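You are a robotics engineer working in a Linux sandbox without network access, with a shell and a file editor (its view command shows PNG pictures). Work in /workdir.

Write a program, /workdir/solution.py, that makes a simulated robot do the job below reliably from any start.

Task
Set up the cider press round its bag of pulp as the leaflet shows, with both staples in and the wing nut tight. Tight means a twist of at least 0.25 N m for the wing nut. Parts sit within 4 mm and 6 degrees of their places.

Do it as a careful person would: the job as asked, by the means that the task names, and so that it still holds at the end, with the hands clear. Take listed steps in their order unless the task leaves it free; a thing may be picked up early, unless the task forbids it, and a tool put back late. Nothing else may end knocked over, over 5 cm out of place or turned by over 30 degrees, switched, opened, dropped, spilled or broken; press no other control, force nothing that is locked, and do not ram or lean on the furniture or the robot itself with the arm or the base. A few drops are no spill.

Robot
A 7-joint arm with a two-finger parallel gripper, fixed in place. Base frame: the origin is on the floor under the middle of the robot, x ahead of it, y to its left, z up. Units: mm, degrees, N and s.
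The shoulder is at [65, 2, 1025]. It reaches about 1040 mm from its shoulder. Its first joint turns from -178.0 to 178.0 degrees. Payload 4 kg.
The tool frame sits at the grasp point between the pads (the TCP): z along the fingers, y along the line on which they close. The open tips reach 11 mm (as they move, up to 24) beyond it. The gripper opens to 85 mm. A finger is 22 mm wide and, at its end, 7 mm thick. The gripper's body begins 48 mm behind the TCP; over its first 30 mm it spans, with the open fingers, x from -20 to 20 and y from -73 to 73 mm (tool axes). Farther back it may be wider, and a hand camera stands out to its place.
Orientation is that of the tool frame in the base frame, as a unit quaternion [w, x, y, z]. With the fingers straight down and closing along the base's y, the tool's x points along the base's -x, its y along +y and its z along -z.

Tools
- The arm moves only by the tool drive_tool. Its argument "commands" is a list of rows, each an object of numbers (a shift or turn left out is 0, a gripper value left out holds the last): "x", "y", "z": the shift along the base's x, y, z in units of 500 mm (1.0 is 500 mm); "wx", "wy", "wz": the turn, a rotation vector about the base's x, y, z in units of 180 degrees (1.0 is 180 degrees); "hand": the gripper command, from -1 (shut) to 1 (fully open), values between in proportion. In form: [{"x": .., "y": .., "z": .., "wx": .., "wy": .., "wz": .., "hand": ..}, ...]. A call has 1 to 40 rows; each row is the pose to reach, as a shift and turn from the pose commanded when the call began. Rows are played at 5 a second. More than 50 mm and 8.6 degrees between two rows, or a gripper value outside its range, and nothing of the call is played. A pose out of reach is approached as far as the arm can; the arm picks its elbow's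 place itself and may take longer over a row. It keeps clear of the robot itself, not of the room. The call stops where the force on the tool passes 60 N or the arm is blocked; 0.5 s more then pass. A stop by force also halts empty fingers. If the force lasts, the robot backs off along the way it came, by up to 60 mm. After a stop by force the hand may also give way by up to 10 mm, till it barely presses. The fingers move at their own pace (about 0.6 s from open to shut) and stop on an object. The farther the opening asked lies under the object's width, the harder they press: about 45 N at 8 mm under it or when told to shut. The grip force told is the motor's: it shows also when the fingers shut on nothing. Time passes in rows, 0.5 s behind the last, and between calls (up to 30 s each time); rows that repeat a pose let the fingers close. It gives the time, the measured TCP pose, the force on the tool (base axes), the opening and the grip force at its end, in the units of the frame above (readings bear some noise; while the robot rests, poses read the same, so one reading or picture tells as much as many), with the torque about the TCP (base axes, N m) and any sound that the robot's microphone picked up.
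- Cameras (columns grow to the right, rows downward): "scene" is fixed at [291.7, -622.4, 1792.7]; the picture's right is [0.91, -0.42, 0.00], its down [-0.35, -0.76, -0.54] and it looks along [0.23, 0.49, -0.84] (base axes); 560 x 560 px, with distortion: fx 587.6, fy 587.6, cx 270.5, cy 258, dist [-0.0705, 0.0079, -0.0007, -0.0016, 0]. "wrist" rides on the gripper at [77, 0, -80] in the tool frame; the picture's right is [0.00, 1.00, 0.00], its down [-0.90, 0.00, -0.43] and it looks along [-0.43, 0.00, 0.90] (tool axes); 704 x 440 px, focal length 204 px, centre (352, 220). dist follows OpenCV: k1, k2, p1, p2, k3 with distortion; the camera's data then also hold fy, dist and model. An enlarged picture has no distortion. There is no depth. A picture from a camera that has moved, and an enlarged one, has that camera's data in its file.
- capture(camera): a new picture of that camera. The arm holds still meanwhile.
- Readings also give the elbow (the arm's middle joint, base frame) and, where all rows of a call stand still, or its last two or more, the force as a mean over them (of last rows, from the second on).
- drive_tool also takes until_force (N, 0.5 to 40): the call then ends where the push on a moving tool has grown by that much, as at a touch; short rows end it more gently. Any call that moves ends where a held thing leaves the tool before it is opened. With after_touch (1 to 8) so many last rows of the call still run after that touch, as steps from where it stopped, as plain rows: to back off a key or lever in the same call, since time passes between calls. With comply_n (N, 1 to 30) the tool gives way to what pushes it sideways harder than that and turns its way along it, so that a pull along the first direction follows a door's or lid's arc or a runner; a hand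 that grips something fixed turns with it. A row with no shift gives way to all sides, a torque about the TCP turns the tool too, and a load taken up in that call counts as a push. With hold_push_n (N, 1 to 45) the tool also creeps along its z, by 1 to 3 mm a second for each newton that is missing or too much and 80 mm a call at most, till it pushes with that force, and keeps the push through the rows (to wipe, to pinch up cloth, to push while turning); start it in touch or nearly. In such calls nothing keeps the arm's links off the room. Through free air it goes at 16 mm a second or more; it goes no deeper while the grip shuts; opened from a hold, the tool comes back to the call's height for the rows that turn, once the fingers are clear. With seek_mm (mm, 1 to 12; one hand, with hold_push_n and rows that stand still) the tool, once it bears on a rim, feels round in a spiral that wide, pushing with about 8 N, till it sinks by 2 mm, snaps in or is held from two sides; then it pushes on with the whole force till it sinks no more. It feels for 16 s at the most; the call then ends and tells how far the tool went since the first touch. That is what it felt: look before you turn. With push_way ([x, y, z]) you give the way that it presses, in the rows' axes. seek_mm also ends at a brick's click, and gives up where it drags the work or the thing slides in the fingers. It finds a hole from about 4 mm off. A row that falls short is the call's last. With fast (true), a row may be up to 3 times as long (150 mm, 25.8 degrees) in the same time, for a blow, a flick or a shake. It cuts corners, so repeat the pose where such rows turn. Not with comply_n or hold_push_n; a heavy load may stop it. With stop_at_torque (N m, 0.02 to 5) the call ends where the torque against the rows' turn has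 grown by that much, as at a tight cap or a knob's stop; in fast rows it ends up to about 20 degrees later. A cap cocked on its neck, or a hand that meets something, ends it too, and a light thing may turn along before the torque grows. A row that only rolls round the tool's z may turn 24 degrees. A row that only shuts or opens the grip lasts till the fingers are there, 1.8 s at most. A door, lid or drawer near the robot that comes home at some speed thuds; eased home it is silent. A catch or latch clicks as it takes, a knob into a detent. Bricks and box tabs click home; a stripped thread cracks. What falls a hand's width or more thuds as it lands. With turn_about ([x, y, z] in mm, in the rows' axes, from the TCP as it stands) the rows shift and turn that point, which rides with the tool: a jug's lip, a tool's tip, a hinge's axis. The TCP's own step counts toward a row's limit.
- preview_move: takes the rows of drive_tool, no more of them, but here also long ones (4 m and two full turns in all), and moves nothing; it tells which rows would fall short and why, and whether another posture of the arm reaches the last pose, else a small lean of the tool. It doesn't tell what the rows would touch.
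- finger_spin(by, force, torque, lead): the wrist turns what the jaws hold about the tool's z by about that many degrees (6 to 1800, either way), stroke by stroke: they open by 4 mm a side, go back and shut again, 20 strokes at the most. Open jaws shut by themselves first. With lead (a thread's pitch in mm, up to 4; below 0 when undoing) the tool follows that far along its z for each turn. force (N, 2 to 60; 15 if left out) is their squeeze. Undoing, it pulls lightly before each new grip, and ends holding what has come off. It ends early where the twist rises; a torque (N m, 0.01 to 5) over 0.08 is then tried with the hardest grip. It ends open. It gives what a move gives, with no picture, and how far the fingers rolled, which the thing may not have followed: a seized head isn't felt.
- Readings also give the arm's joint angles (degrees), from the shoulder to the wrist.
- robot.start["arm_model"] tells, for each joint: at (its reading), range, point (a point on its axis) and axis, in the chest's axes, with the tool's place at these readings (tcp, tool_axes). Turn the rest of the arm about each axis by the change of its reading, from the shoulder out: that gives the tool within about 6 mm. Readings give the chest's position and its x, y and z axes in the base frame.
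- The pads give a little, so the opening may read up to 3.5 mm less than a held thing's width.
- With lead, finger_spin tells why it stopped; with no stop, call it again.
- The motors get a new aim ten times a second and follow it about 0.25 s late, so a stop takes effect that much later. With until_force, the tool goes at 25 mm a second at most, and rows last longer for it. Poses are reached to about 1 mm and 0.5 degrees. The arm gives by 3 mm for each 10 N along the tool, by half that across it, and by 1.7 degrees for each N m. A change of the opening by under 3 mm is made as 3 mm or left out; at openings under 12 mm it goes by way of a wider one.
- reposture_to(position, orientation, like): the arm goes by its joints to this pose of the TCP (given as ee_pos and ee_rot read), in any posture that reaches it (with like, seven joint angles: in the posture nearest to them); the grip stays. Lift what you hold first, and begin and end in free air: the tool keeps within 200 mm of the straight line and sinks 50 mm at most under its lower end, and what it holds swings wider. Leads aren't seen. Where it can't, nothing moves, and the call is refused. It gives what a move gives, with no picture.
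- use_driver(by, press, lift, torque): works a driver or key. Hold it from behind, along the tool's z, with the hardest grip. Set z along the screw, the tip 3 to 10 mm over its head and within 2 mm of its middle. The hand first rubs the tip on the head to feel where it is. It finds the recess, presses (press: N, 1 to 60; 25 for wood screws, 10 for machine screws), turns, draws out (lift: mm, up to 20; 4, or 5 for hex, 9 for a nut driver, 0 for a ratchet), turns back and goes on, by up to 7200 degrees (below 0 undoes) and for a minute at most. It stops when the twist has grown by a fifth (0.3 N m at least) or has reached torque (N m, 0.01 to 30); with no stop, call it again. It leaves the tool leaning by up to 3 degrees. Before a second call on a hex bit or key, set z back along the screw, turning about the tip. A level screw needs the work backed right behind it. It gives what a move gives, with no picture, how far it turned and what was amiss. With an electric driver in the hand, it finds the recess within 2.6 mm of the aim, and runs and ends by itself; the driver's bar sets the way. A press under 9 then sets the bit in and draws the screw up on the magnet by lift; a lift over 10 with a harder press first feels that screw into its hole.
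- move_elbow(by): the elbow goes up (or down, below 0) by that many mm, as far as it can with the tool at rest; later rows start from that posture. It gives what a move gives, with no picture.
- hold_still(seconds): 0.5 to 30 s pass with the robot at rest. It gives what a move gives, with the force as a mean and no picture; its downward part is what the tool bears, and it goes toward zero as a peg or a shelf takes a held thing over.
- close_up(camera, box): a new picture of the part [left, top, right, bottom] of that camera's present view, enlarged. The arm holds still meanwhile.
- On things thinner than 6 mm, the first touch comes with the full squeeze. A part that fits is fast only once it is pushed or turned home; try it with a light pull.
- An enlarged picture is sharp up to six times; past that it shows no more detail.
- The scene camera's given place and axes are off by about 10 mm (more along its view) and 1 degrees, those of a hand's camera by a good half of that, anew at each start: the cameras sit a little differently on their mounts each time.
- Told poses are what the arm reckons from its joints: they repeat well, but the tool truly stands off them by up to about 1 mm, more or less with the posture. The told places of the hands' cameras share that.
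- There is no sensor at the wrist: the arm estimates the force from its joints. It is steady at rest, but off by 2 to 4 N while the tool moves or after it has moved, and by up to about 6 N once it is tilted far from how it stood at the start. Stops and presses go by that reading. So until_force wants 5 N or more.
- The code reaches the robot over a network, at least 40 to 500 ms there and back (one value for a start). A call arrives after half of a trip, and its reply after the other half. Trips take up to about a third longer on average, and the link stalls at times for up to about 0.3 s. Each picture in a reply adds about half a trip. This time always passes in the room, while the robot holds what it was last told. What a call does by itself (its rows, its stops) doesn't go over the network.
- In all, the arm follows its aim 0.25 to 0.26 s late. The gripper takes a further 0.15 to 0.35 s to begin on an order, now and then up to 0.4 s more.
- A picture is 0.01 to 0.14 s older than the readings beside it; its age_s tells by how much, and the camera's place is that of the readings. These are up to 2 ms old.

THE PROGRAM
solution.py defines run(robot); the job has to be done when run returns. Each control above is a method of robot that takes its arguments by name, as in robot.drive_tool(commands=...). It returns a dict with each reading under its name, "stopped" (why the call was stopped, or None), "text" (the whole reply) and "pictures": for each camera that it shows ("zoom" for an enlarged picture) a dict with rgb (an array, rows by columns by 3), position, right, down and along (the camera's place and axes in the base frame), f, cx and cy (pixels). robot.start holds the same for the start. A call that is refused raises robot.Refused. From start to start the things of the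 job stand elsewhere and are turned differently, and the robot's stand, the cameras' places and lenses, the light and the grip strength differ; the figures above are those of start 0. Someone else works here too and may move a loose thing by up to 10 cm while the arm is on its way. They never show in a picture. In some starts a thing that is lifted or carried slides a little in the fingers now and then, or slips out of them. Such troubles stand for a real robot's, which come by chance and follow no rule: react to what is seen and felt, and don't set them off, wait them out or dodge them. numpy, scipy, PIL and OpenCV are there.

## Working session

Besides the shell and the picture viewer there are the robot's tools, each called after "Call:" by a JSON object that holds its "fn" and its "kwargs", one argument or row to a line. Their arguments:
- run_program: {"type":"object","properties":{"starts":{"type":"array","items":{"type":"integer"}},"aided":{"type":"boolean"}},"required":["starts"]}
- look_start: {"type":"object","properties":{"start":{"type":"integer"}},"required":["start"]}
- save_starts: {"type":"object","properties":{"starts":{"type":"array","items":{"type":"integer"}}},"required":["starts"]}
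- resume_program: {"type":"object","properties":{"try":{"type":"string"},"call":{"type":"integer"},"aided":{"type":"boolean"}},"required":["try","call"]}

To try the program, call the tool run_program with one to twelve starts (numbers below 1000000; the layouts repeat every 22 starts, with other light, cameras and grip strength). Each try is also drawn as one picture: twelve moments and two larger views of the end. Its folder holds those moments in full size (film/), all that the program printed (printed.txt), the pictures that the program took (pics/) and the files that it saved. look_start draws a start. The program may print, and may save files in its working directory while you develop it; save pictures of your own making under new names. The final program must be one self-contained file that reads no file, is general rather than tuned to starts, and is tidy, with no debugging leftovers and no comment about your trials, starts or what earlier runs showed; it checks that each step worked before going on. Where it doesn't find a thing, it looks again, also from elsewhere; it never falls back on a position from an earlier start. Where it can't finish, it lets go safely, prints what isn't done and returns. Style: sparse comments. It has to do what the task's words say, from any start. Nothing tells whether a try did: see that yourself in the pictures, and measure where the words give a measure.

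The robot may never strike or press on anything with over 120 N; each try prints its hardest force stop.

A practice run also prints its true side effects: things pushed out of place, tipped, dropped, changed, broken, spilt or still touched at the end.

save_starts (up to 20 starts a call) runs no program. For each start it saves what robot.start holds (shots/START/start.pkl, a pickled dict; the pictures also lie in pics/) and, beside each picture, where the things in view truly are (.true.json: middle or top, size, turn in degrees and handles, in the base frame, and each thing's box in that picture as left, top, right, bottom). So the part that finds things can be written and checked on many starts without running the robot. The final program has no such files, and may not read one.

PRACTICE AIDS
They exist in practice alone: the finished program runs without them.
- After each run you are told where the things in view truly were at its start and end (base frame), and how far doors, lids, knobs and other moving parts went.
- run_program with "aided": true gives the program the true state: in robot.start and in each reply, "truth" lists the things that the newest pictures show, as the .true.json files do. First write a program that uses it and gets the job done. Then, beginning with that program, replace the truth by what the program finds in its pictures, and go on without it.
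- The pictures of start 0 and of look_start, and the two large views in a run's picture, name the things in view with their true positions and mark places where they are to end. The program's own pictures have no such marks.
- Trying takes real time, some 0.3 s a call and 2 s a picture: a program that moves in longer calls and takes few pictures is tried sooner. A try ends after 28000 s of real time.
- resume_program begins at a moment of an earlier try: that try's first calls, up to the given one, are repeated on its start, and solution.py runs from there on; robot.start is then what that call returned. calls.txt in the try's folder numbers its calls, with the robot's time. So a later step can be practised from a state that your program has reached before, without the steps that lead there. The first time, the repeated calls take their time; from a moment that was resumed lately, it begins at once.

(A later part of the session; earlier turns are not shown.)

```bash
cd /workdir; cat src/e_job.py
```

```text
# ---------------------------------------------------------------- choosing a grip

MOST_LEAN = 68


class Grip:
    """The tool's pose in a thing's frame, with the width held and the opening to come with."""

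    def __init__(self, T, width, cost, family):
        self.T, self.width, self.cost, self.family, self.opening = T, width, cost, family, width + 18


def grips_of(thing):
    """Grips from above, tilted about the closing line and, for far things, rolled out of it."""
    up, lie = thing.T[2, :3], thing.lie
    floor = (thing.kind.shape.corners @ up).min()
    rolls = (0, 8, -8, 16, -16) if thing.kind in (NOTCHED, PLAIN, NUT) or lie else (0,)
    for k, (at, axis, width, cost) in enumerate(thing.kind.grips):
        slant = abs(up @ axis)
        if slant > 0.55:
            continue
        above = unit(up - (up @ axis) * axis)
        at = at + above * max(0, floor + 9.5 + slant * (width / 2 + 12) - at @ up) / (above @ up)
        for y, tilt, roll in itertools.product((axis, -axis), range(-56, 57, 8), rolls):
            z = rotation(tilt * y) @ -above
            R = np.array([np.cross(y, z), y, z]).T @ rotation([roll, 0, 0])
            lean = np.radians(abs(tilt))
            tip = at + above * (8.5 * np.sin(lean) + 7.5 * (np.cos(lean) - 1) + abs(roll) / 8)
            yield Grip(frame(R, tip - (fingertip(width) - 7.5) * R[:, 2]), width,
                       cost + abs(tilt) / 10 + abs(roll) / 2, (thing.kind, lie, k))


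def crowding(gap, wanted):
    return np.inf if gap < 0.2 else 3 * max(0, 1 - gap / wanted) ** 2 + 3 * max(0, 1 - gap)


def room_for_forearm(arm, poses, things):
    return gap_between(np.vstack([arm.forearm(T) for T in poses]), np.eye(4), things, 85) - 55


def room_for_hand(arm, T, opening, things, shifts):
    """The least gap between these things and the arm, with the tool at these shifts from this pose."""
    skin = hand_shape(round(opening)).skin
    return min(room_for_forearm(arm, [shifted(T, -back * T[:3, 2]) for back in (0, 45, 90)], things),
               *(gap_between(skin, shifted(T, shift), things, 12) for shift in shifts))


def off_table(T, gap, table):
    return apply(T, hand_shape(round(gap)).corners)[:, 2].min() - table


def room_to_let_go(arm, T, width, others, table):
    if not all(arm.posture(shifted(T, up * UP)) for up in (0, 60)):
        return -np.inf
    return min(room_for_hand(arm, T, width + 7, others, np.outer((0, 20, 45, 80), UP)),
               4 * off_table(T, width + 7, table))


def leaning(kind, goal, grip, limit, table):
    """The goal, tipped as far as the hand needs to stay off the table, and by how much; None past the limit."""
    way = goal[:3, :3] @ grip.T[:3, 2]
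    for lean in range(0, limit + 1, 5):
        if angle_between(way, -UP) - lean < MOST_LEAN:
            tipped = turned(goal, lean * unit(np.cross(UP, way)), apply(goal, kind.shape.middle))
            tipped = kind.grounded(tipped, kind.bottom(goal)) if lean else goal
            if off_table(tipped @ grip.T, grip.width + 7, table) > (3 if lean < limit else 0.2):
                return tipped, lean


def strain(arm, T):
    """The cost of holding the tool like this: it grows near the joints' limits and as the wrist gets straight."""
    if (joints := arm.posture(T)) is None:
        return np.inf
    bend, roll, pitch, twist = joints[3:]
    if bend > 124 or pitch < 8:
        return np.inf
    return 0.4 * (twist / 165) ** 4 + 2 * (roll / 90) ** 2 + 2 * ramp(pitch, 35, 8) + 2 * ramp(bend, 112, 124)


def cost_of_taking(arm, thing, grip, others, table):
    """Also chooses how far the fingers open."""
    T, costs = thing.T @ grip.T, {}
    way_in = np.outer((0, 20, 45, 80), -T[:3, 2])
    for side, cost in ((9, 0), (5, 0.5), (2.5, 2)):
        opening = min(grip.width + 2 * side, 84)
        cost += crowding(off_table(T, opening, table), 2)
        for things, shifts, wanted in (([thing], way_in, 3), (others, [*way_in, way_in[-1] + 90 * UP], 10)):
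            cost += crowding(room_for_hand(arm, T, opening, things, shifts), wanted) if cost < np.inf else 0
        costs[opening] = cost
        if cost < 2 - side / 6:
            break
    grip.opening = min(costs, key=costs.get)
    return costs[grip.opening]


def plan(arm, thing, grips, goals, others, table, faults):
    """The cheapest grip that takes the thing to one of the goals (pose, cost, lean allowed): cost, grip and goal.
    Faults counts how often each family of grips has gone wrong."""
    best, kind = (np.inf, None, None), thing.kind
    for grip in sorted(grips, key=lambda g: g.cost):
        T = thing.T @ grip.T
        start = grip.cost + strain(arm, T) + 3 * faults[grip.family] ** 2
        if start > best[0] - 0.2 or start == np.inf or off_table(T, grip.width + 5, table) < 0:
            continue
        if not arm.posture(shifted(T, (60 if kind is HALF else 35) * UP)):
            continue
        ends, tippings = [], {}
        for goal, cost, limit in goals:
            if (lie := (*goal[2].round(3), limit)) not in tippings:
                tipped = leaning(kind, goal, grip, limit, table)
                tippings[lie] = tipped and (inv(goal) @ tipped[0], tipped[1])
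            if tippings[lie]:
                goal, lean = goal @ tippings[lie][0], tippings[lie][1]
                ends.append((cost + lean / 5 + strain(arm, goal @ grip.T), goal))
        ends.sort(key=lambda e: e[0])
        if ends and start + ends[0][0] < best[0]:
            start += cost_of_taking(arm, thing, grip, others, table)
            for cost, goal in ends:
                if start + cost < best[0] - 0.2:
                    cost += crowding(room_to_let_go(arm, goal @ grip.T, grip.width, others, table), 7)
                    best = min(best, (start + cost, grip, goal), key=lambda o: o[0])
    return best


def way_out(thing, others):
    """The level shift that the thing needs before it can rise clear of its neighbours."""
    def room(shift, heights):
        return min(gap_between(thing.kind.shape.skin, shifted(thing.T, shift + up * UP), others, 8) for up in heights)

    options = [np.zeros(3)] + [far * level(angle) for far in (10, 22, 40) for angle in range(0, 360, 30)]
    least = min(room(options[0], [2]), 3) - 1
    for wanted in (3, 1, -1):
        for shift in options:
            if room(shift, (10, 20, 35, 55, 75, 90)) > wanted and min(room(shift * part, [3]) for part in (0.5, 1)) > least:
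                return shift
    return options[0]


# ---------------------------------------------------------------- the job

STEPS = HALF, HALF, STAPLE, STAPLE, LID, LID, NOTCHED, NOTCHED, PLAIN, PLAIN, PLATE, NUT
REGRIP_COST = 6.5
TIGHT = 0.55  # N m over the reading of a nut that runs freely
STOWED = pose(z=36)


class Job:
    def __init__(self, robot):
        self.robot, self.arm = robot, Arm(robot)
        self.mount, self.press = np.eye(4), None
        self.fixtures, self.parts, self.trodden, self.vanished = [], [], [], {}
        self.held = self.grip = self.origin = self.goal = self.lost = None
        self.repairs, self.faults = 0, collections.Counter()

    @property
    def table(self):
        return self.press.T[2, 3]

    def look(self, points=None):
        return self.arm.look(self.mount, points)

    def others(self, *but):
        return [t for t in [self.press, *self.fixtures, *self.parts] if t not in but]

    def placed(self, kind):
        return [t for t in self.parts if t.kind is kind and t.place is not None]

    def loose(self, kind=None):
        return [t for t in self.parts if t.place is None and kind in (None, t.kind)]

    def to_do(self):
        return [kind for k, kind in enumerate(STEPS) if STEPS[:k + 1].count(kind) > len(self.placed(kind))]

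    def missing(self):
        known = [t.kind for t in self.parts + self.fixtures]
        kinds = HALF, LEAFLET, LID, NOTCHED, PLAIN, PLATE, NUT
        return [kind for kind in kinds for _ in range((STEPS.count(kind) or 1) - known.count(kind))]

    def empty_holders(self):
        return [t for t in self.fixtures if t.kind is HOLDER and all(part.holder is not t for part in self.parts)]

    def lies_flat(self, thing):
        return abs(thing.laid_flat(self.table) - thing.T).max() < 0.5 and thing.rest_axes()[..., 2].max() > 0.9995

    def inland(self, point):
        """How far a point lies inside the part of the table on which things have been seen to stand."""
        hull = cv2.convexHull(np.float32([*self.trodden, self.press.T[:2, 3]]))
        return cv2.pointPolygonTest(hull, point[:2].tolist(), True)

    def on_press(self, thing):
        return norm((thing.middle - self.press.middle)[:2]) < 125

    def on_spindle(self, thing):
        own = inv(self.press.T) @ thing.T
        return thing.kind is NUT and norm(own[:2, 3]) < 6 and own[2, 3] < SPINDLE_TOP - 3 and own[2, 2] > 0.98

    # ---- finding things

    def find_press(self):
        arm, scene = self.arm, self.robot.start['pictures']['scene']
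        eye, along = np.array(scene['position']), np.array(scene['along'])
        ahead = arm.bearing(eye + along * (TABLE - eye[2]) / along[2])[0]
        for azimuth in np.clip(ahead + np.array([0, 45, -45, 90, -90, 135, -135]), -160, 160):
            arm.reposture(arm.from_polar(azimuth, 500, TABLE + 380, 0, -15))
            search = Search([self.look()], pose(*arm.shoulder[:2], TABLE, azimuth), (280, 760, -330, 330), [])
            score, self.press = search.best(PRESS, tries=5, freedom=UNCALIBRATED)
            if score > 0.15 and self.calibrate():
                return
        self.press = None
        raise Trouble('the press was not found')

    def calibrate(self):
        arm, press, sights, close_ups = self.arm, self.press, [], []
        for sideways, twist in ((20, 100), (-20, -100), (0, 0)):
            arm.go(arm.viewpoint(press.T[:3, 3] + 60 * UP, 340, sideways, 0, twist))
            view = self.look(apply(press.T, [*drum(150, 0, 40).reshape(-1, 3), 235 * UP]))
            own = Search([view], press.T, (-30, 30, -30, 30), []).best(PRESS, tries=3, freedom=UNCALIBRATED)[1]
            if own is None:
                return False
            face_press(own, view)
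            sights.append((view, own))
            if twist:
                close_ups.append(self.look(apply(arm.T, box(-14, 14, -58, 58, -30, 16).reshape(-1, 3))))
        press.T = pose(*own.T[:3, 3], yaw_of(own.T))
        self.mount = calibrate(press, sights, self.mount)
        for view, own in sights:
            own.T = press.T
            fit(own, [view], (), UNCALIBRATED)
        for view in close_ups:
            view.T = view.told @ self.mount
            score, pads = find_pads(view)
            if score > 0.6:
                sights.append((view, pads))
        self.mount = calibrate(press, sights, self.mount)
        return min(agreement(press, [view]) for view, _ in sights[:3]) > 0.45

    def look_down(self, spot, distance, size, sideways=0, twist=0):
        lean = np.interp(self.arm.bearing(spot)[1], (230, 380, 540, 760), (14, -6, -6, -24))
        self.travel(self.arm.viewpoint(spot, distance, sideways, lean, twist))
        deep, wide = size
        cross = [[-deep, 0, 0], [deep, 0, 0], [0, wide, 0], [0, -wide, 0]]
        return self.look(apply(pose(*spot, self.arm.bearing(spot)[0]), cross))

    def look_round(self, point, size, height=None):
        """Yields views of the table round this point, from one side after another."""
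        spot = np.append(point[:2], height or self.table + 60 * (norm((point - self.press.middle)[:2]) < 150))
        for sideways, twist in ((0, 0), (20, 60), (-20, -60)):
            yield self.look_down(spot, 400, size, sideways, twist)

    def take_stock(self, views, patch, limits):
        """Forgets standing parts that these views show to be gone, and searches them for what is missing."""
        for thing in [t for t in self.loose() if t.lie == 0 and self.lies_flat(t)]:
            showing = [v for v in views if v.shows(thing, self.others(thing))]
            if showing and confirm(thing, showing, self.others(thing)) < FOUND:
                self.parts.remove(thing)
                self.vanished[thing.kind] = thing
        search = Search(views, patch, limits, self.others())
        for kind in self.missing():
            if self.lost and kind is self.lost.kind:
                continue
            score, thing = search.best(kind)
            shoved = thing and kind in self.vanished and norm(thing.middle - self.vanished[kind].middle) < 40
            if score > (0.3 if shoved else FOUND):
                self.vanished.pop(kind, None)
                (self.fixtures if kind is LEAFLET else self.parts).append(thing)
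                self.trodden.append(thing.middle[:2])
                search.cover([thing])

    def survey(self, aside=0):
        azimuth, radius = self.arm.bearing(self.press.T[:3, 3])
        patch = pose(*self.arm.shoulder[:2], self.table, azimuth)
        views = [self.look_down(apply(patch, (radius + out) * level(turn + aside)), 440, (200, 290))
                 for turn, out in ((36, -10), (0, -30), (-36, -10), (-38, 220), (-12, 220), (12, 220), (38, 220))]
        self.take_stock(views, patch, (100, 980, -780, 780))

    def find_holders(self):
        """The staples stand in their holders, to either side in front of the press."""
        for side in (1, -1):
            spot, views = self.press.T @ pose(-118, side * 180), []
            if any(t.kind is HOLDER and side * apply(inv(self.press.T), t.middle)[1] > 0 for t in self.fixtures):
                continue
            for view, far in zip(self.look_round(spot[:3, 3], (140, 170)), (40, 80, 140)):
                views.append(view)
                score, holder = Search(views, spot, (-far, far, -far, far), self.others()).best(HOLDER)
                if score > FOUND + 0.13 / len(views):
                    self.fixtures.append(holder)
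                    self.parts.append(Thing(STAPLE, holder.T @ STOWED, holder))
                    self.trodden.append(holder.middle[:2])
                    break

    def hunt(self, kind, point, likely):
        """The lost part, if it is seen near this point and a closer look bears that out; and the views."""
        views, tried = list(self.look_round(point, (160, 190))), []
        patch, limits = pose(*point[:2], self.table), (-170, 170, -170, 170)
        self.take_stock(views, patch, limits)
        things = [Thing(kind, T) for T in likely if norm((T[:3, 3] - point)[:2]) < 220]
        found = [(confirm(t, views, self.others(), ON_SPINDLE if kind is NUT else ON_PRESS), t) for t in things]
        if kind is not STAPLE:
            found.append(Search(views, patch, limits, self.others()).best(kind))
        hunt = Hunt(views, patch[:3, 3], self.others())
        for tilts in ([(0, 0, 0)], [(25, 0, 0), (-25, 0, 0), (0, 25, 0), (0, -25, 0)]):
            found = sorted(found + hunt.candidates(kind, tilts), key=lambda f: -f[0])
            if found[0][0] > 0.58:
                break
        best = FOUND + 0.06, None
< truncated lines 308-546 >
...hang = max(0, R[:, 2] @ way / R[2, 2]) * (line[:, 2] - line[:, 2].min())
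                T = frame(R, thing.middle + way * ((line @ way - overhang).min() - 18) - fingertip(0) * R[:, 2])
                T = shifted(T, (2.5 - off_table(T, 0, height)) * UP)
                cost = abs(arm.bearing(end)[1] - 540) / 4 - rooms[-1] + np.hypot(sideways, inward) / 4
                pushes.append((cost + strain(arm, T) + strain(arm, shifted(T, 75 * way)), T, way))
        for cost, T, way in sorted(pushes, key=lambda p: p[0]):
            way_in = np.outer((0, 20, 45, 80), -T[:3, 2])
            if (cost < np.inf and room_for_hand(arm, T, 0, [thing], way_in) > 1.5
                    and room_for_hand(arm, T, 0, others, [*way_in, *np.outer((25, 50, 75), way)]) > 3):
                break
        else:
            raise DeadEnd(f'the {thing.kind.name} is out of reach')
        self.travel(arm.pulled_in(shifted(T, way_in[-1])), gap=0)
        self.lose(thing)
        if not self.ease(T) or norm((T - arm.T)[:3, 3]) < 3:
            self.ease(shifted(arm.T, 75 * way), force=12)
        self.go(shifted(arm.T, 4 * UP - 6 * way), arm.pulled_in(shifted(arm.T, way_in[-1])), step=12)

    def grasp(self, thing, grip):
        """Brings the fingers round the part, looking twice on the way, and shuts them."""
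        arm, mark = self.arm, thing.holder or thing
        freedom = ON_TABLE if self.lies_flat(mark) else MEASURED
        for near in (False, True):
            view, before = self.look(mark.bounds(15 if near else 40)), mark.middle
            if confirm(mark, [view], self.others(mark, thing), freedom) < FOUND or near and norm(mark.middle - before) > 6:
                raise Moved(f'the {thing.kind.name} is not where it was')
            if thing.holder:
                thing.T = mark.T @ STOWED @ pose(yaw=180 * (thing.T[:3, 0] @ mark.T[:3, 0] < 0))
            T = thing.T @ grip.T
            if not near:
                self.go(arm.pulled_in(shifted(T, -70 * T[:3, 2])))
            if norm((T - arm.T)[:3, 3]) > 1.2 and self.ease(T, force=10) and norm((T - arm.T)[:3, 3]) > 3:
                raise Trouble(f'the fingers met something by the {thing.kind.name}')
        if abs(arm.fingers(0) - grip.width + 1) > 5:
            raise Trouble(f'the fingers did not close on the {thing.kind.name}')

    def take(self, thing, grip):
        arm, T, self.grip = self.arm, thing.T @ grip.T, grip
        self.travel(arm.pulled_in(shifted(T, -95 * T[:3, 2])), gap=grip.opening)
        try:
            self.grasp(thing, grip)
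        except Trouble as trouble:
            self.faults[grip.family] += not isinstance(trouble, Moved)
            self.lose(thing)
            raise
        grip.T = inv(thing.T) @ arm.T
        self.held, self.origin = thing, thing.T
        if self.on_spindle(thing):
            return
        seated = thing.holder or self.on_press(thing) and thing.lie == 0
        shift = np.zeros(3) if seated else way_out(thing, self.others(thing))
        T, thing.holder = shifted(arm.T, shift), None
        if shift.any():
            self.ease(shifted(arm.T, 3 * UP), shifted(T, 3 * UP), force=15)
        self.go(arm.pulled_in(shifted(T, 50 * UP)), step=15)

    def inspect_hold(self, points=()):
        """Measures how the thing sits in the fingers; returns the view."""
        thing = self.held
        view = self.look([*thing.bounds(15), *points])
        thing.T = view.tool @ inv(self.grip.T)
        if fit_held(thing, view) < 0.4:
            raise Trouble(f'the {thing.kind.name} is not seen in the fingers')
        self.grip.T = inv(thing.T) @ view.tool
        return view

    def seat(self, kind, goal):
        """The goal, moved onto the two holes or notches that take this kind of part."""
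        if kind is STAPLE:
            points = np.array([apply(half.T, [11, y, 102]) for half in self.placed(HALF) for y in (-90.1, 90.1)])
        elif kind is PLAIN:
            points = np.array([apply(block.T, [x, 0, 20]) for block in self.placed(NOTCHED) for x in (-24, 24)])
        else:
            return goal
        one, two = points[np.argsort(norm(points - goal[:3, 3], axis=1))[:2]]
        askew = wrap(np.degrees(np.arctan2(*(one - two)[1::-1])) - yaw_of(goal), 180)
        return pose(*(one + two)[:2] / 2, goal[2, 3], yaw_of(goal) + askew * (0.5 if kind is STAPLE else 0.8))

    def bring(self, goal):
        """Lines the held part up over its place; returns the shift by which the press is seen from there."""
        arm, kind = self.arm, self.held.kind
        far, near = np.outer(kind.aside, unit((apply(goal, kind.shape.middle) - self.press.T[:3, 3]) * [1, 1, 0]))
        self.carry(shifted(goal @ self.grip.T, far + kind.entry * UP))
        self.inspect_hold()
        if room_to_let_go(arm, goal @ self.grip.T, self.grip.width - 3, self.others(self.held), self.table) < -3:
            raise Trouble(f'the {kind.name} sits badly in the fingers')
        entry = shifted(self.seat(kind, goal) @ self.grip.T, near + kind.entry * UP)
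        way_in = [shifted(entry, part * (far - near)) for part in (1, 0.5, 0)]
        rise = max(arm.T[2, 3], entry[2, 3], *(self.clear_height(T, 2) for T in way_in)) - entry[2, 3]
        if self.ease(shifted(way_in[0], rise * UP), shifted(entry, rise * UP), entry, step=8):
            raise Trouble(f'the {kind.name} met something on its way down')
        view = self.inspect_hold(apply(goal, drum(70, 0, 0, n=8)[0]))
        shift = self.drift(view)
        for block in self.placed(NOTCHED) if kind is PLAIN else ():
            score, seen = self.refit(block, [view], shift)
            block.T = seen.T if score > 0.55 else block.T
        return shift

    def lower(self, goal):
        """Lets the held part down to this pose, feeling for the way in where it catches."""
        arm, kind, T = self.arm, self.held.kind, goal @ self.grip.T
        slack = 14 if kind is STAPLE else 3
        self.ease(shifted(T, kind.entry * UP), shifted(T, -min(slack + 2, 10) * UP), force=7, step=2.5)
        if arm.T[2, 3] > T[2, 3] + slack and kind in (STAPLE, PLATE):
            arm.play([arm.T] * 3, hold_push_n=12, seek_mm=5, push_way=[0, 0, -1])
            self.check_hold()
        if arm.T[2, 3] > T[2, 3] + slack:
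            raise Trouble(f'the {kind.name} did not go down into its place')

    def hook_in(self, seat, goal):
        """Dips the plain block's outer edge into both notches, draws them into line, levels it and centres it."""
        arm, out = self.arm, unit((goal[:3, 3] - self.press.T[:3, 3]) * [1, 1, 0])
        S, T = seat @ self.grip.T, goal @ self.grip.T
        leant = turned(S, 12 * np.cross(UP, out), seat[:3, 3] + 12 * out)
        stops = [(leant, -1.5, PLAIN.entry), (leant, -1.5, 2.5), *[(leant, 2, 2.5)] * 2, *[(S, 2, 2.5)] * 2,
                 *[(T, 2, 1.5)] * 2, *[(T, -1, 1.5)] * 3, (T, 0, 1.5), (T, 0, -5)]
        for _ in range(2):
            self.ease(*(shifted(at, aside * out + high * UP) for at, aside, high in stops), force=7, step=2)
            if arm.T[2, 3] < T[2, 3] + 3 and norm(rotvec(arm.T @ inv(T))) < 3:
                return
            self.go(shifted(arm.T, 10 * UP))
        raise Trouble('the plain block did not go down into its notches')

    def set_in_place(self, goal):
        thing, kind = self.held, self.held.kind
        if kind is NUT:
            return self.fit_nut(goal)
        shift = self.bring(goal)
        seat = self.seat(kind, goal)
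        if kind is PLAIN:
            self.hook_in(shifted(seat, shift), shifted(seat := goal, shift))
        else:
            self.lower(shifted(seat, shift))
        self.release()
        thing.T = seat
        self.check_press([self.look(apply(self.press.T, drum(105, 120, 180).reshape(-1, 3)))], thing)
        if thing.place is None:
            raise Trouble(f'the {kind.name} is not in its place')

    def set_aside(self, rest):
        arm, thing, kind = self.arm, self.held, self.held.kind
        holder = next((t for t in self.empty_holders() if norm((t.T @ STOWED - rest)[:3, 3]) < 5), None)
        self.carry(shifted(rest @ self.grip.T, 50 * UP))
        arm.raise_elbow()
        if holder:
            self.inspect_hold()
            self.ease(shifted(rest @ self.grip.T, kind.entry * UP))
            before = holder.T
            confirm(holder, [self.inspect_hold(holder.bounds(10))], self.others(holder))
            self.lower(rest := holder.T @ inv(before) @ rest)
        else:
            try:
                self.inspect_hold()
            except Trouble:
                thing.T = arm.T @ inv(self.grip.T)
            T = rest @ self.grip.T
            self.ease(shifted(T, 25 * UP), shifted(T, -8 * UP), force=7, step=4)
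        standing = angle_between(rest[:3, 2], UP) < 1
        self.release(UP if standing else -arm.T[:3, 2])
        thing.T, thing.holder = rest, holder
        if standing:
            self.faults.clear()
        else:
            self.faults[self.grip.family] += 1
            self.lose(thing)

    def release(self, way=UP):
        arm, self.held = self.arm, None
        arm.fingers(max(self.grip.width + 7, 15))
        self.go(shifted(arm.T, 25 * way), step=8)
        self.go(arm.pulled_in(shifted(arm.T, 60 * way)))

    # ---- the wing nut

    def fit_nut(self, goal):
        nut = self.held
        if not self.on_spindle(nut):
            seated = shifted(goal, self.bring(goal)) @ self.grip.T
            self.ease(shifted(seated, NUT.entry * UP), seated, force=6, step=2)
        self.screw_down(goal[2, 3])
        nut.place = 0
        self.release()

    def screw_down(self, seat):
        """Runs the nut down the spindle in half turns till it is tight, at about the height of its seat."""
        arm, nut = self.arm, self.held
        top, swept, idle = arm.T[2, 3], 0, [arm.torque[2]]
        for _ in range(60):
            twist = arm.twist
            by = max(twist + 90, 30)
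            stopped = arm.move(turned(arm.T, -by / 2 * UP), turned(arm.T, -by * UP), hold_push_n=6, stop_at_torque=0.3)
            self.check_hold()
            swept, tight = swept + twist - arm.twist, np.median(idle) + TIGHT
            if not stopped:
                idle.append(arm.torque[2])
            elif nut.T[2, 3] < seat + 6:
                if self.tighten(tight):
                    return
            elif arm.torque[2] > tight:
                break
            if swept > 360 * (4 + top - arm.T[2, 3]):
                break
            if arm.twist < -20:
                self.regrip_nut()
        raise Trouble('the wing nut does not run down the spindle')

    def regrip_nut(self):
        arm, T = self.arm, self.arm.T
        above = shifted(T, 42 * UP)
        arm.fingers(50)
        arm.go(above, turned(above, 90 * UP), turned(above, 180 * UP))
        self.ease(turned(T, 180 * UP))
        arm.fingers(0)
        self.check_hold()

    def tighten(self, torque):
        """Turns on by small steps, letting the fingers come up against the wings; tells whether this torque holds."""
        arm = self.arm
        while abs(arm.joints[6]) < 165 and arm.twist > -170:
            if arm.play([turned(arm.T, -angle * UP) for angle in (1, 2, 3, 4, 4)]):
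                break
            if arm.torque[2] > torque and arm.resting_torque()[2] > torque:
                return True
        return False

    # ---- the whole job

    def back_off(self):
        """Leaves whatever went wrong the way the hand came."""
        arm = self.arm
        if self.held and self.on_spindle(self.held):
            self.lose(self.held)
            return self.release()
        if not self.held and self.grip:
            arm.fingers(max(arm.gap, self.grip.opening))
        if arm.T[2, 3] < self.aloft(arm.T)[2, 3] - 10:
            if self.held:
                self.ease(arm.pulled_in(shifted(arm.T, 60 * UP)), force=20, step=12)
            else:
                arm.move(arm.pulled_in(shifted(arm.T, -70 * arm.T[:3, 2])), step=12)

    def put_down(self):
        """Sets the held part on a free spot or, failing that, back where it was taken from."""
        if thing := self.held:
            rests = [(cost + crowding(room_to_let_go(self.arm, rest @ self.grip.T, self.grip.width, self.others(thing),
                                                     self.table), 7), rest)
                     for lie in {0, Thing(thing.kind, self.origin).lie} for rest, cost, _ in self.rests(thing, lie)
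                     if leaning(thing.kind, rest, self.grip, 0, self.table)]
            self.set_aside(min([(1e3, self.origin), *rests], key=lambda r: r[0])[1])

    def advance(self, kind, failures):
        """Makes one move toward having a part of this kind in its place."""
        goal, self.goal = self.goal, None
        if self.held and goal is not None:
            return self.set_in_place(goal)
        self.put_down()
        if not self.lost and not self.loose(kind):
            self.lost = self.vanished.pop(kind, None)
        if self.lost:
            return self.find_lost()
        if not self.loose(kind):
            self.find_holders() if kind is STAPLE else self.survey((9, -9, 0)[failures % 3])
        grip, goal, thing, final = self.choose(kind)
        if grip is None:
            return self.nudge(thing)
        self.goal = goal if final else None
        self.take(thing, grip)
        self.set_in_place(goal) if final else self.set_aside(goal)

    def work(self):
        """Fits part after part, trying afresh after every trouble."""
        left, failures, moves = len(STEPS), 0, 0
        while self.to_do():
            if len(self.to_do()) < left:
                left, failures, moves, self.repairs = len(self.to_do()), 0, 0, 0
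                self.faults.clear()
            if (moves := moves + 1) > 40:
                raise DeadEnd('it takes too many moves')
            try:
                self.advance(self.to_do()[0], failures)
            except Trouble as trouble:
                if isinstance(trouble, DeadEnd) or (failures := failures + 1) > 12:
                    raise
                with contextlib.suppress(Trouble):
                    self.back_off()

    def withdraw(self):
        """Lets go of whatever is held, on a free spot if it can, and lifts the hand clear."""
        for step in (self.back_off, self.put_down, self.let_go, self.rise):
            with contextlib.suppress(Trouble):
                step()

    def let_go(self):
        if self.held:
            self.arm.move(shifted(self.arm.T, (self.table - self.arm.T[2, 3]) * UP), step=6, until_force=8)
            self.release()

    def rise(self):
        self.go(self.aloft(self.arm.T))


def run(robot):
    job = Job(robot)
    try:
        job.find_press()
        job.survey()
        job.find_holders()
        job.work()
        job.rise()
    except Trouble as why:
        if job.press:
            job.withdraw()
        print(f'Stopped: {why}. Not fitted:', ', '.join(kind.name for kind in job.to_do()) or 'nothing')
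```

```bash
cd /workdir; sed -n 305,550p src/e_job.py
```

```text
            if found[0][0] > 0.58:
                break
        best = FOUND + 0.06, None
        for score, thing in found:
            if score > 0.3 and best[0] < 0.6 and len(tried) < 4 and all(norm(thing.middle - other) > 10 for other in tried):
                tried.append(thing.middle)
                close = list(self.look_round(thing.middle, [kind.shape.radius + 30] * 2, thing.middle[2]))
                flat = Thing(kind, thing.laid_flat(self.table))
                flat_score = 0 if kind is STAPLE and thing.lie == 0 else confirm(flat, close, self.others())
                if max(score := confirm(thing, close, self.others(), ASKEW), flat_score) > best[0]:
                    best = max(score, flat_score), flat if flat_score > score - 0.1 else thing
        return best[1], views

    def find_lost(self):
        """Looks for the part that fell or was moved, first where it was last, then round about."""
        kind, point = self.lost.kind, self.lost.middle
        holders = self.empty_holders() if kind is STAPLE else []
        likely = [shifted(goal, 7 * (kind is NUT) * UP) for goal in self.goals(kind)
                  if yaw_of(goal) >= 0 or kind.period == 360]
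        around = sorted((point + 190 * level(angle) for angle in range(0, 360, 60)), key=lambda p: -self.inland(p))
        for spot in [point, *(p for p in around if self.inland(p) > -130 and self.arm.bearing(p)[1] > 260)]:
            thing, views = self.hunt(kind, spot, likely + [holder.T @ STOWED for holder in holders])
            if thing:
                break
        self.lost = None
        if not thing:
            raise (DeadEnd if kind is STAPLE else Trouble)(f'the {kind.name} is lost')
        self.parts.append(thing)
        for holder in holders:
            if norm((holder.T @ STOWED - thing.T)[:3, 3] / [7, 7, 26]) < 1 and thing.T[2, 2] > 0.97:
                thing.T, thing.holder = holder.T @ STOWED, holder
        if norm((point - self.press.middle)[:2]) < 200 or self.on_press(thing):
            self.check_press(views, thing)

    # ---- checking the press

    def drift(self, view):
        return drift([self.press, *self.placed(HALF)], view, self.others())

    def refit(self, thing, views, shift):
        """Measures a part on the press in views that show the press shifted by this much: score and part as seen."""
        best, others = (0, thing), self.others(thing)
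        freedoms = [END_ON] if thing.kind is STAPLE else [ON_PRESS, ASKEW, ((0, 0, 8, 24, 24, 0), ASKEW[1])][:len(views)]
        for freedom in freedoms:
            seen = Thing(thing.kind, shifted(thing.T, shift))
            score = fit(seen, views, others, freedom)
            if score > best[0] + 0.03:
                best = score, Thing(thing.kind, shifted(seen.T, -shift))
        return best

    def place_of(self, thing):
        """Which of its kind's places the thing is seen in, if any; the nut counts only once it is felt tight."""
        kind, slack = thing.kind, 0.25 * min(self.repairs, 4)
        for k, place in enumerate(kind.places if kind is not NUT else ()):
            own = inv(self.press.T @ place) @ thing.T
            off = apply(own, kind.shape.middle) - kind.shape.middle
            askew = abs(wrap(yaw_of(own), kind.period)) if kind.period else 0
            turn = max(angle_between(own[:3, 2], UP), askew)
            if norm(off[:2]) < 2.6 + slack and -9 < off[2] < 3 + slack and turn < 4.5 + slack:
                return k

    def check_press(self, views, newcomer):
        """Measures the parts that lie open on the press anew; what one view leaves in doubt is settled from three sides."""
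        shift = np.mean([self.drift(view) for view in views], axis=0)
        for thing in [t for t in self.parts if t is newcomer or t.place is not None and t.kind in (NOTCHED, PLAIN)]:
            showing = [v for v in views if thing is newcomer or v.shows(thing, self.others(thing))]
            if not showing or not self.on_press(thing):
                continue
            score, seen = self.refit(thing, showing, shift)
            if len(views) == 1 and (score < (0.42 if thing.kind is STAPLE else 0.55) or self.place_of(seen) is None):
                return self.check_press(list(self.look_round(self.press.middle, (130, 130), self.table + 150)), newcomer)
            if score < 0.4:
                self.lose(thing)
                raise Trouble(f'the {thing.kind.name} is not seen on the press')
            thing.T, thing.place = seen.T, self.place_of(seen)
            self.repairs += thing.place is None

    def lose(self, thing):
        self.parts.remove(thing)
        self.lost = thing

    # ---- moving

    def aloft(self, T):
        """This pose, raised and drawn in so that the hand and its load pass over everything."""
        points = hand_shape(40).corners
        if self.held:
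            points = np.vstack([points, apply(inv(self.grip.T), self.held.kind.shape.corners)])
        rise = self.table + SPINDLE_TOP + 28 - apply(T, points)[:, 2].min()
        return self.arm.pulled_in(shifted(T, max(0, rise) * UP), self.arm.bearing(self.press.T[:3, 3])[1] + 110)

    def go(self, *goals, **options):
        try:
            self.arm.go(*goals, **options)
        finally:
            self.check_hold()

    def travel(self, goal, **options):
        arm = self.arm
        self.unwind(goal, 48)
        self.go(self.aloft(arm.T), self.aloft(goal), goal, **options)

    def unwind(self, goal, limit):
        """Raises a sagging elbow and, if the joints have still strayed past the limit, takes a new posture."""
        arm = self.arm
        arm.raise_elbow()
        if arm.contortion > limit:
            arm.move(arm.pulled_in(shifted(self.aloft(arm.T), 50 * UP)))
            for T in (goal, arm.from_polar(arm.bearing(arm.T[:3, 3])[0], 480, self.table + 380)):
                with contextlib.suppress(Trouble):
                    arm.reposture(arm.pulled_in(shifted(self.aloft(T), 50 * UP)))
                    break
        self.check_hold()

    def clear_height(self, T, margin):
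        """The least height for the tool, at this spot and turn, from which on hand and load keep clear of everything."""
        points = np.vstack([hand_shape(round(self.grip.width)).skin, apply(inv(self.grip.T), self.held.kind.shape.skin)])
        T, others = shifted(T, (self.table - apply(T, points)[:, 2].min()) * UP), self.others(self.held)
        floor = 120 if len(self.placed(HALF)) + (self.held.kind is HALF) < 2 else 70
        rise = SPINDLE_TOP + 28
        while rise > floor:
            lower = shifted(T, (rise - 6) * UP)
            room = min(gap_between(points, lower, others, 80) - margin, room_for_forearm(self.arm, [lower], others))
            if room <= 0:
                break
            rise -= max(room, 6)
        return T[2, 3] + max(rise, floor)

    def carry(self, goal):
        """Takes the held part to above this pose, no higher than the things on the way demand."""
        arm = self.arm
        self.unwind(goal, 75)
        route = [arm.T, *arm.leg(arm.T, goal, 30, 7.5)]
        needs = maximum_filter1d([self.clear_height(T, 20) for T in route], 3)
        needs[[0, -1]] = np.maximum(needs[[0, -1]], [arm.T[2, 3], goal[2, 3]])
        steps = np.arange(len(route))
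        heights = (needs - 30 * abs(steps - steps[:, None])).max(1)
        self.go(*(arm.pulled_in(shifted(T, (z - T[2, 3]) * UP)) for T, z in zip(route, heights)), step=48, turn=8.3)

    def ease(self, *goals, force=8, step=6):
        """A slow move that ends at a touch; tells whether it did."""
        stopped = self.arm.move(*goals, step=step, turn=3, until_force=force)
        self.check_hold()
        if 'blocked' in (stopped or ''):
            raise Trouble('the arm is blocked')
        return bool(stopped)

    def check_hold(self):
        if self.held:
            thing, thing.T = self.held, self.arm.T @ inv(self.grip.T)
            if self.arm.gap < 0.4 * self.grip.width or 'left the tool' in (self.arm.stopped or ''):
                self.held = None
                self.lose(thing)
                raise Trouble(f'the {thing.kind.name} left the fingers')

    # ---- choosing what to take and where to

    def plan(self, thing, goals, square=False):
        grips = [grip for grip in grips_of(thing) if not square or grip.cost == 0]
        return plan(self.arm, thing, grips, goals, self.others(thing), self.table, self.faults)

    def goals(self, kind):
        taken = [t.place for t in self.placed(kind)]
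        turns = range(0, 360, 30 if kind in (PLATE, NUT) else kind.period)
        free = [place for k, place in enumerate(kind.places) if k not in taken]
        return [self.press.T @ place @ pose(yaw=turn) for place in free for turn in turns]

    def rests(self, thing, lie, count=5):
        """Free poses in which the part can lie that way, among the spots where parts have been seen to stand."""
        kind, others = thing.kind, self.others(thing)
        if kind is STAPLE and lie == 0:
            return [(holder.T @ STOWED @ pose(yaw=yaw), 0, 0) for holder in self.empty_holders() for yaw in (0, 180)]
        azimuth, spots = self.arm.bearing(self.press.T[:3, 3])[0], []
        column = np.linspace([0, 0, 10], [0, 0, 130], 7)
        for radius, turn in itertools.product(range(400, 680, 25), range(-66, 67, 3)):
            spot = pose(*(self.arm.shoulder + radius * level(azimuth + turn))[:2], self.table)
            inside = self.inland(spot[:3, 3])
            if inside > 0:
                spots.append((norm(spot[:2, 3] - thing.middle[:2]) / 1000 + abs(radius - 540) / 300
                              - gap_between(column, spot, others, 85) / 20 - min(inside, 40) / 40, spot))
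        apart = []
        for cost, spot in sorted(spots, key=lambda s: s[0]):
            if all(norm(spot - other) > 65 for _, other in apart):
                apart.append((cost, spot))
        rests = [(spot @ pose(yaw=yaw) @ kind.rests[lie], cost - apart[0][0], 0 if lie else kind.righting)
                 for cost, spot in apart[:count] for yaw in range(0, 360, 30 if kind is STAPLE else 45)]
        return [rest for rest in rests if gap_between(kind.shape.skin, rest[0], others) > 8]

    def next_move(self, thing):
        """The best way to bring a part on: to its place if it is upright, else to a better way of lying."""
        goals = [(rest, cost + 2 * REGRIP_COST * (lie > 0), lean) for lie in range(thing.lie)
                 for rest, cost, lean in self.rests(thing, lie)]
        if thing.lie == 0:
            ways = [(norm(apply(goal, thing.kind.shape.middle) - thing.middle), goal) for goal in self.goals(thing.kind)]
            goals = [(goal, min(way - min(w for w, _ in ways), 60) / 120, 0) for way, goal in ways]
        return self.plan(thing, goals, square=thing.kind is NUT and thing.lie == 0)

    def relay(self, thing):
        """A move to a rest from which the part is easier to take."""
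        before, rests = thing.T, []
        for rest, cost, lean in self.rests(thing, thing.lie, 25):
            thing.T = rest
            if len(rests) < 16 and (onward := self.next_move(thing)[0]) < (np.inf if thing.lie else 3.5):
                rests.append((rest, cost + onward / 3, lean))
        thing.T = before
        cost, grip, rest = self.plan(thing, rests)
        return cost / 4 + REGRIP_COST, grip, rest

    def choose(self, kind):
        """The grip (None if there is none), the goal, the part, and whether the goal is its place or a rest on the way."""
        above = [t for t in self.parts if self.on_press(t) and STEPS.index(t.kind) > STEPS.index(kind)]
        if above and kind is not STAPLE:
            thing = max(above, key=lambda t: t.middle[2])
            thing.place = None
            cost, grip, rest = self.plan(thing, self.rests(thing, 0))
            options = [(cost, grip, rest, thing, False)]
        else:
            things = [t for t in self.loose(kind) if self.on_press(t)] or self.loose(kind)
            options = [(*self.next_move(t), t, t.lie == 0) for t in things]
            if all(cost > (REGRIP_COST if final else 1e3) for cost, *_, final in options):
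                options += [(*self.relay(t), t, False) for t in things if not (t.holder or self.on_spindle(t))]
        if not options:
            raise Trouble(f'no {kind.name} is in sight')
        return min(options, key=lambda o: o[0])[1:]

    # ---- taking and setting down

    def nudge(self, thing):
        """Pushes a part that cannot be gripped where it lies toward free room, with the shut fingers."""
        arm, others, skin, pushes = self.arm, self.others(thing), thing.kind.shape.skin, []
        azimuth, height = arm.bearing(thing.middle)[0], thing.kind.bottom(thing.T)
        points = apply(thing.T, skin) - thing.middle
        for way in map(level, range(0, 360, 20)):
            rooms = [min(gap_between(skin, shifted(thing.T, far * way + up * UP), others, 45) for up in (2, 16, 30))
                     for far in (0, 15, 35, 60)]
            end = thing.middle + 60 * way
            if min(rooms) < min(rooms[0], 3) - 1 or self.inland(end) < min(self.inland(thing.middle), 0):
                continue
            line = points[abs(points @ np.cross(UP, way)) < 12]
            for sideways, inward, twist in itertools.product((0, 30, -30), (0, -25, -35, -45, 25), range(-90, 90, 45)):
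                R = arm.from_polar(azimuth, 0, 0, sideways, inward, twist)[:3, :3]
                overhang = max(0, R[:, 2] @ way / R[2, 2]) * (line[:, 2] - line[:, 2].min())
                T = frame(R, thing.middle + way * ((line @ way - overhang).min() - 18) - fingertip(0) * R[:, 2])
                T = shifted(T, (2.5 - off_table(T, 0, height)) * UP)
                cost = abs(arm.bearing(end)[1] - 540) / 4 - rooms[-1] + np.hypot(sideways, inward) / 4
                pushes.append((cost + strain(arm, T) + strain(arm, shifted(T, 75 * way)), T, way))
```

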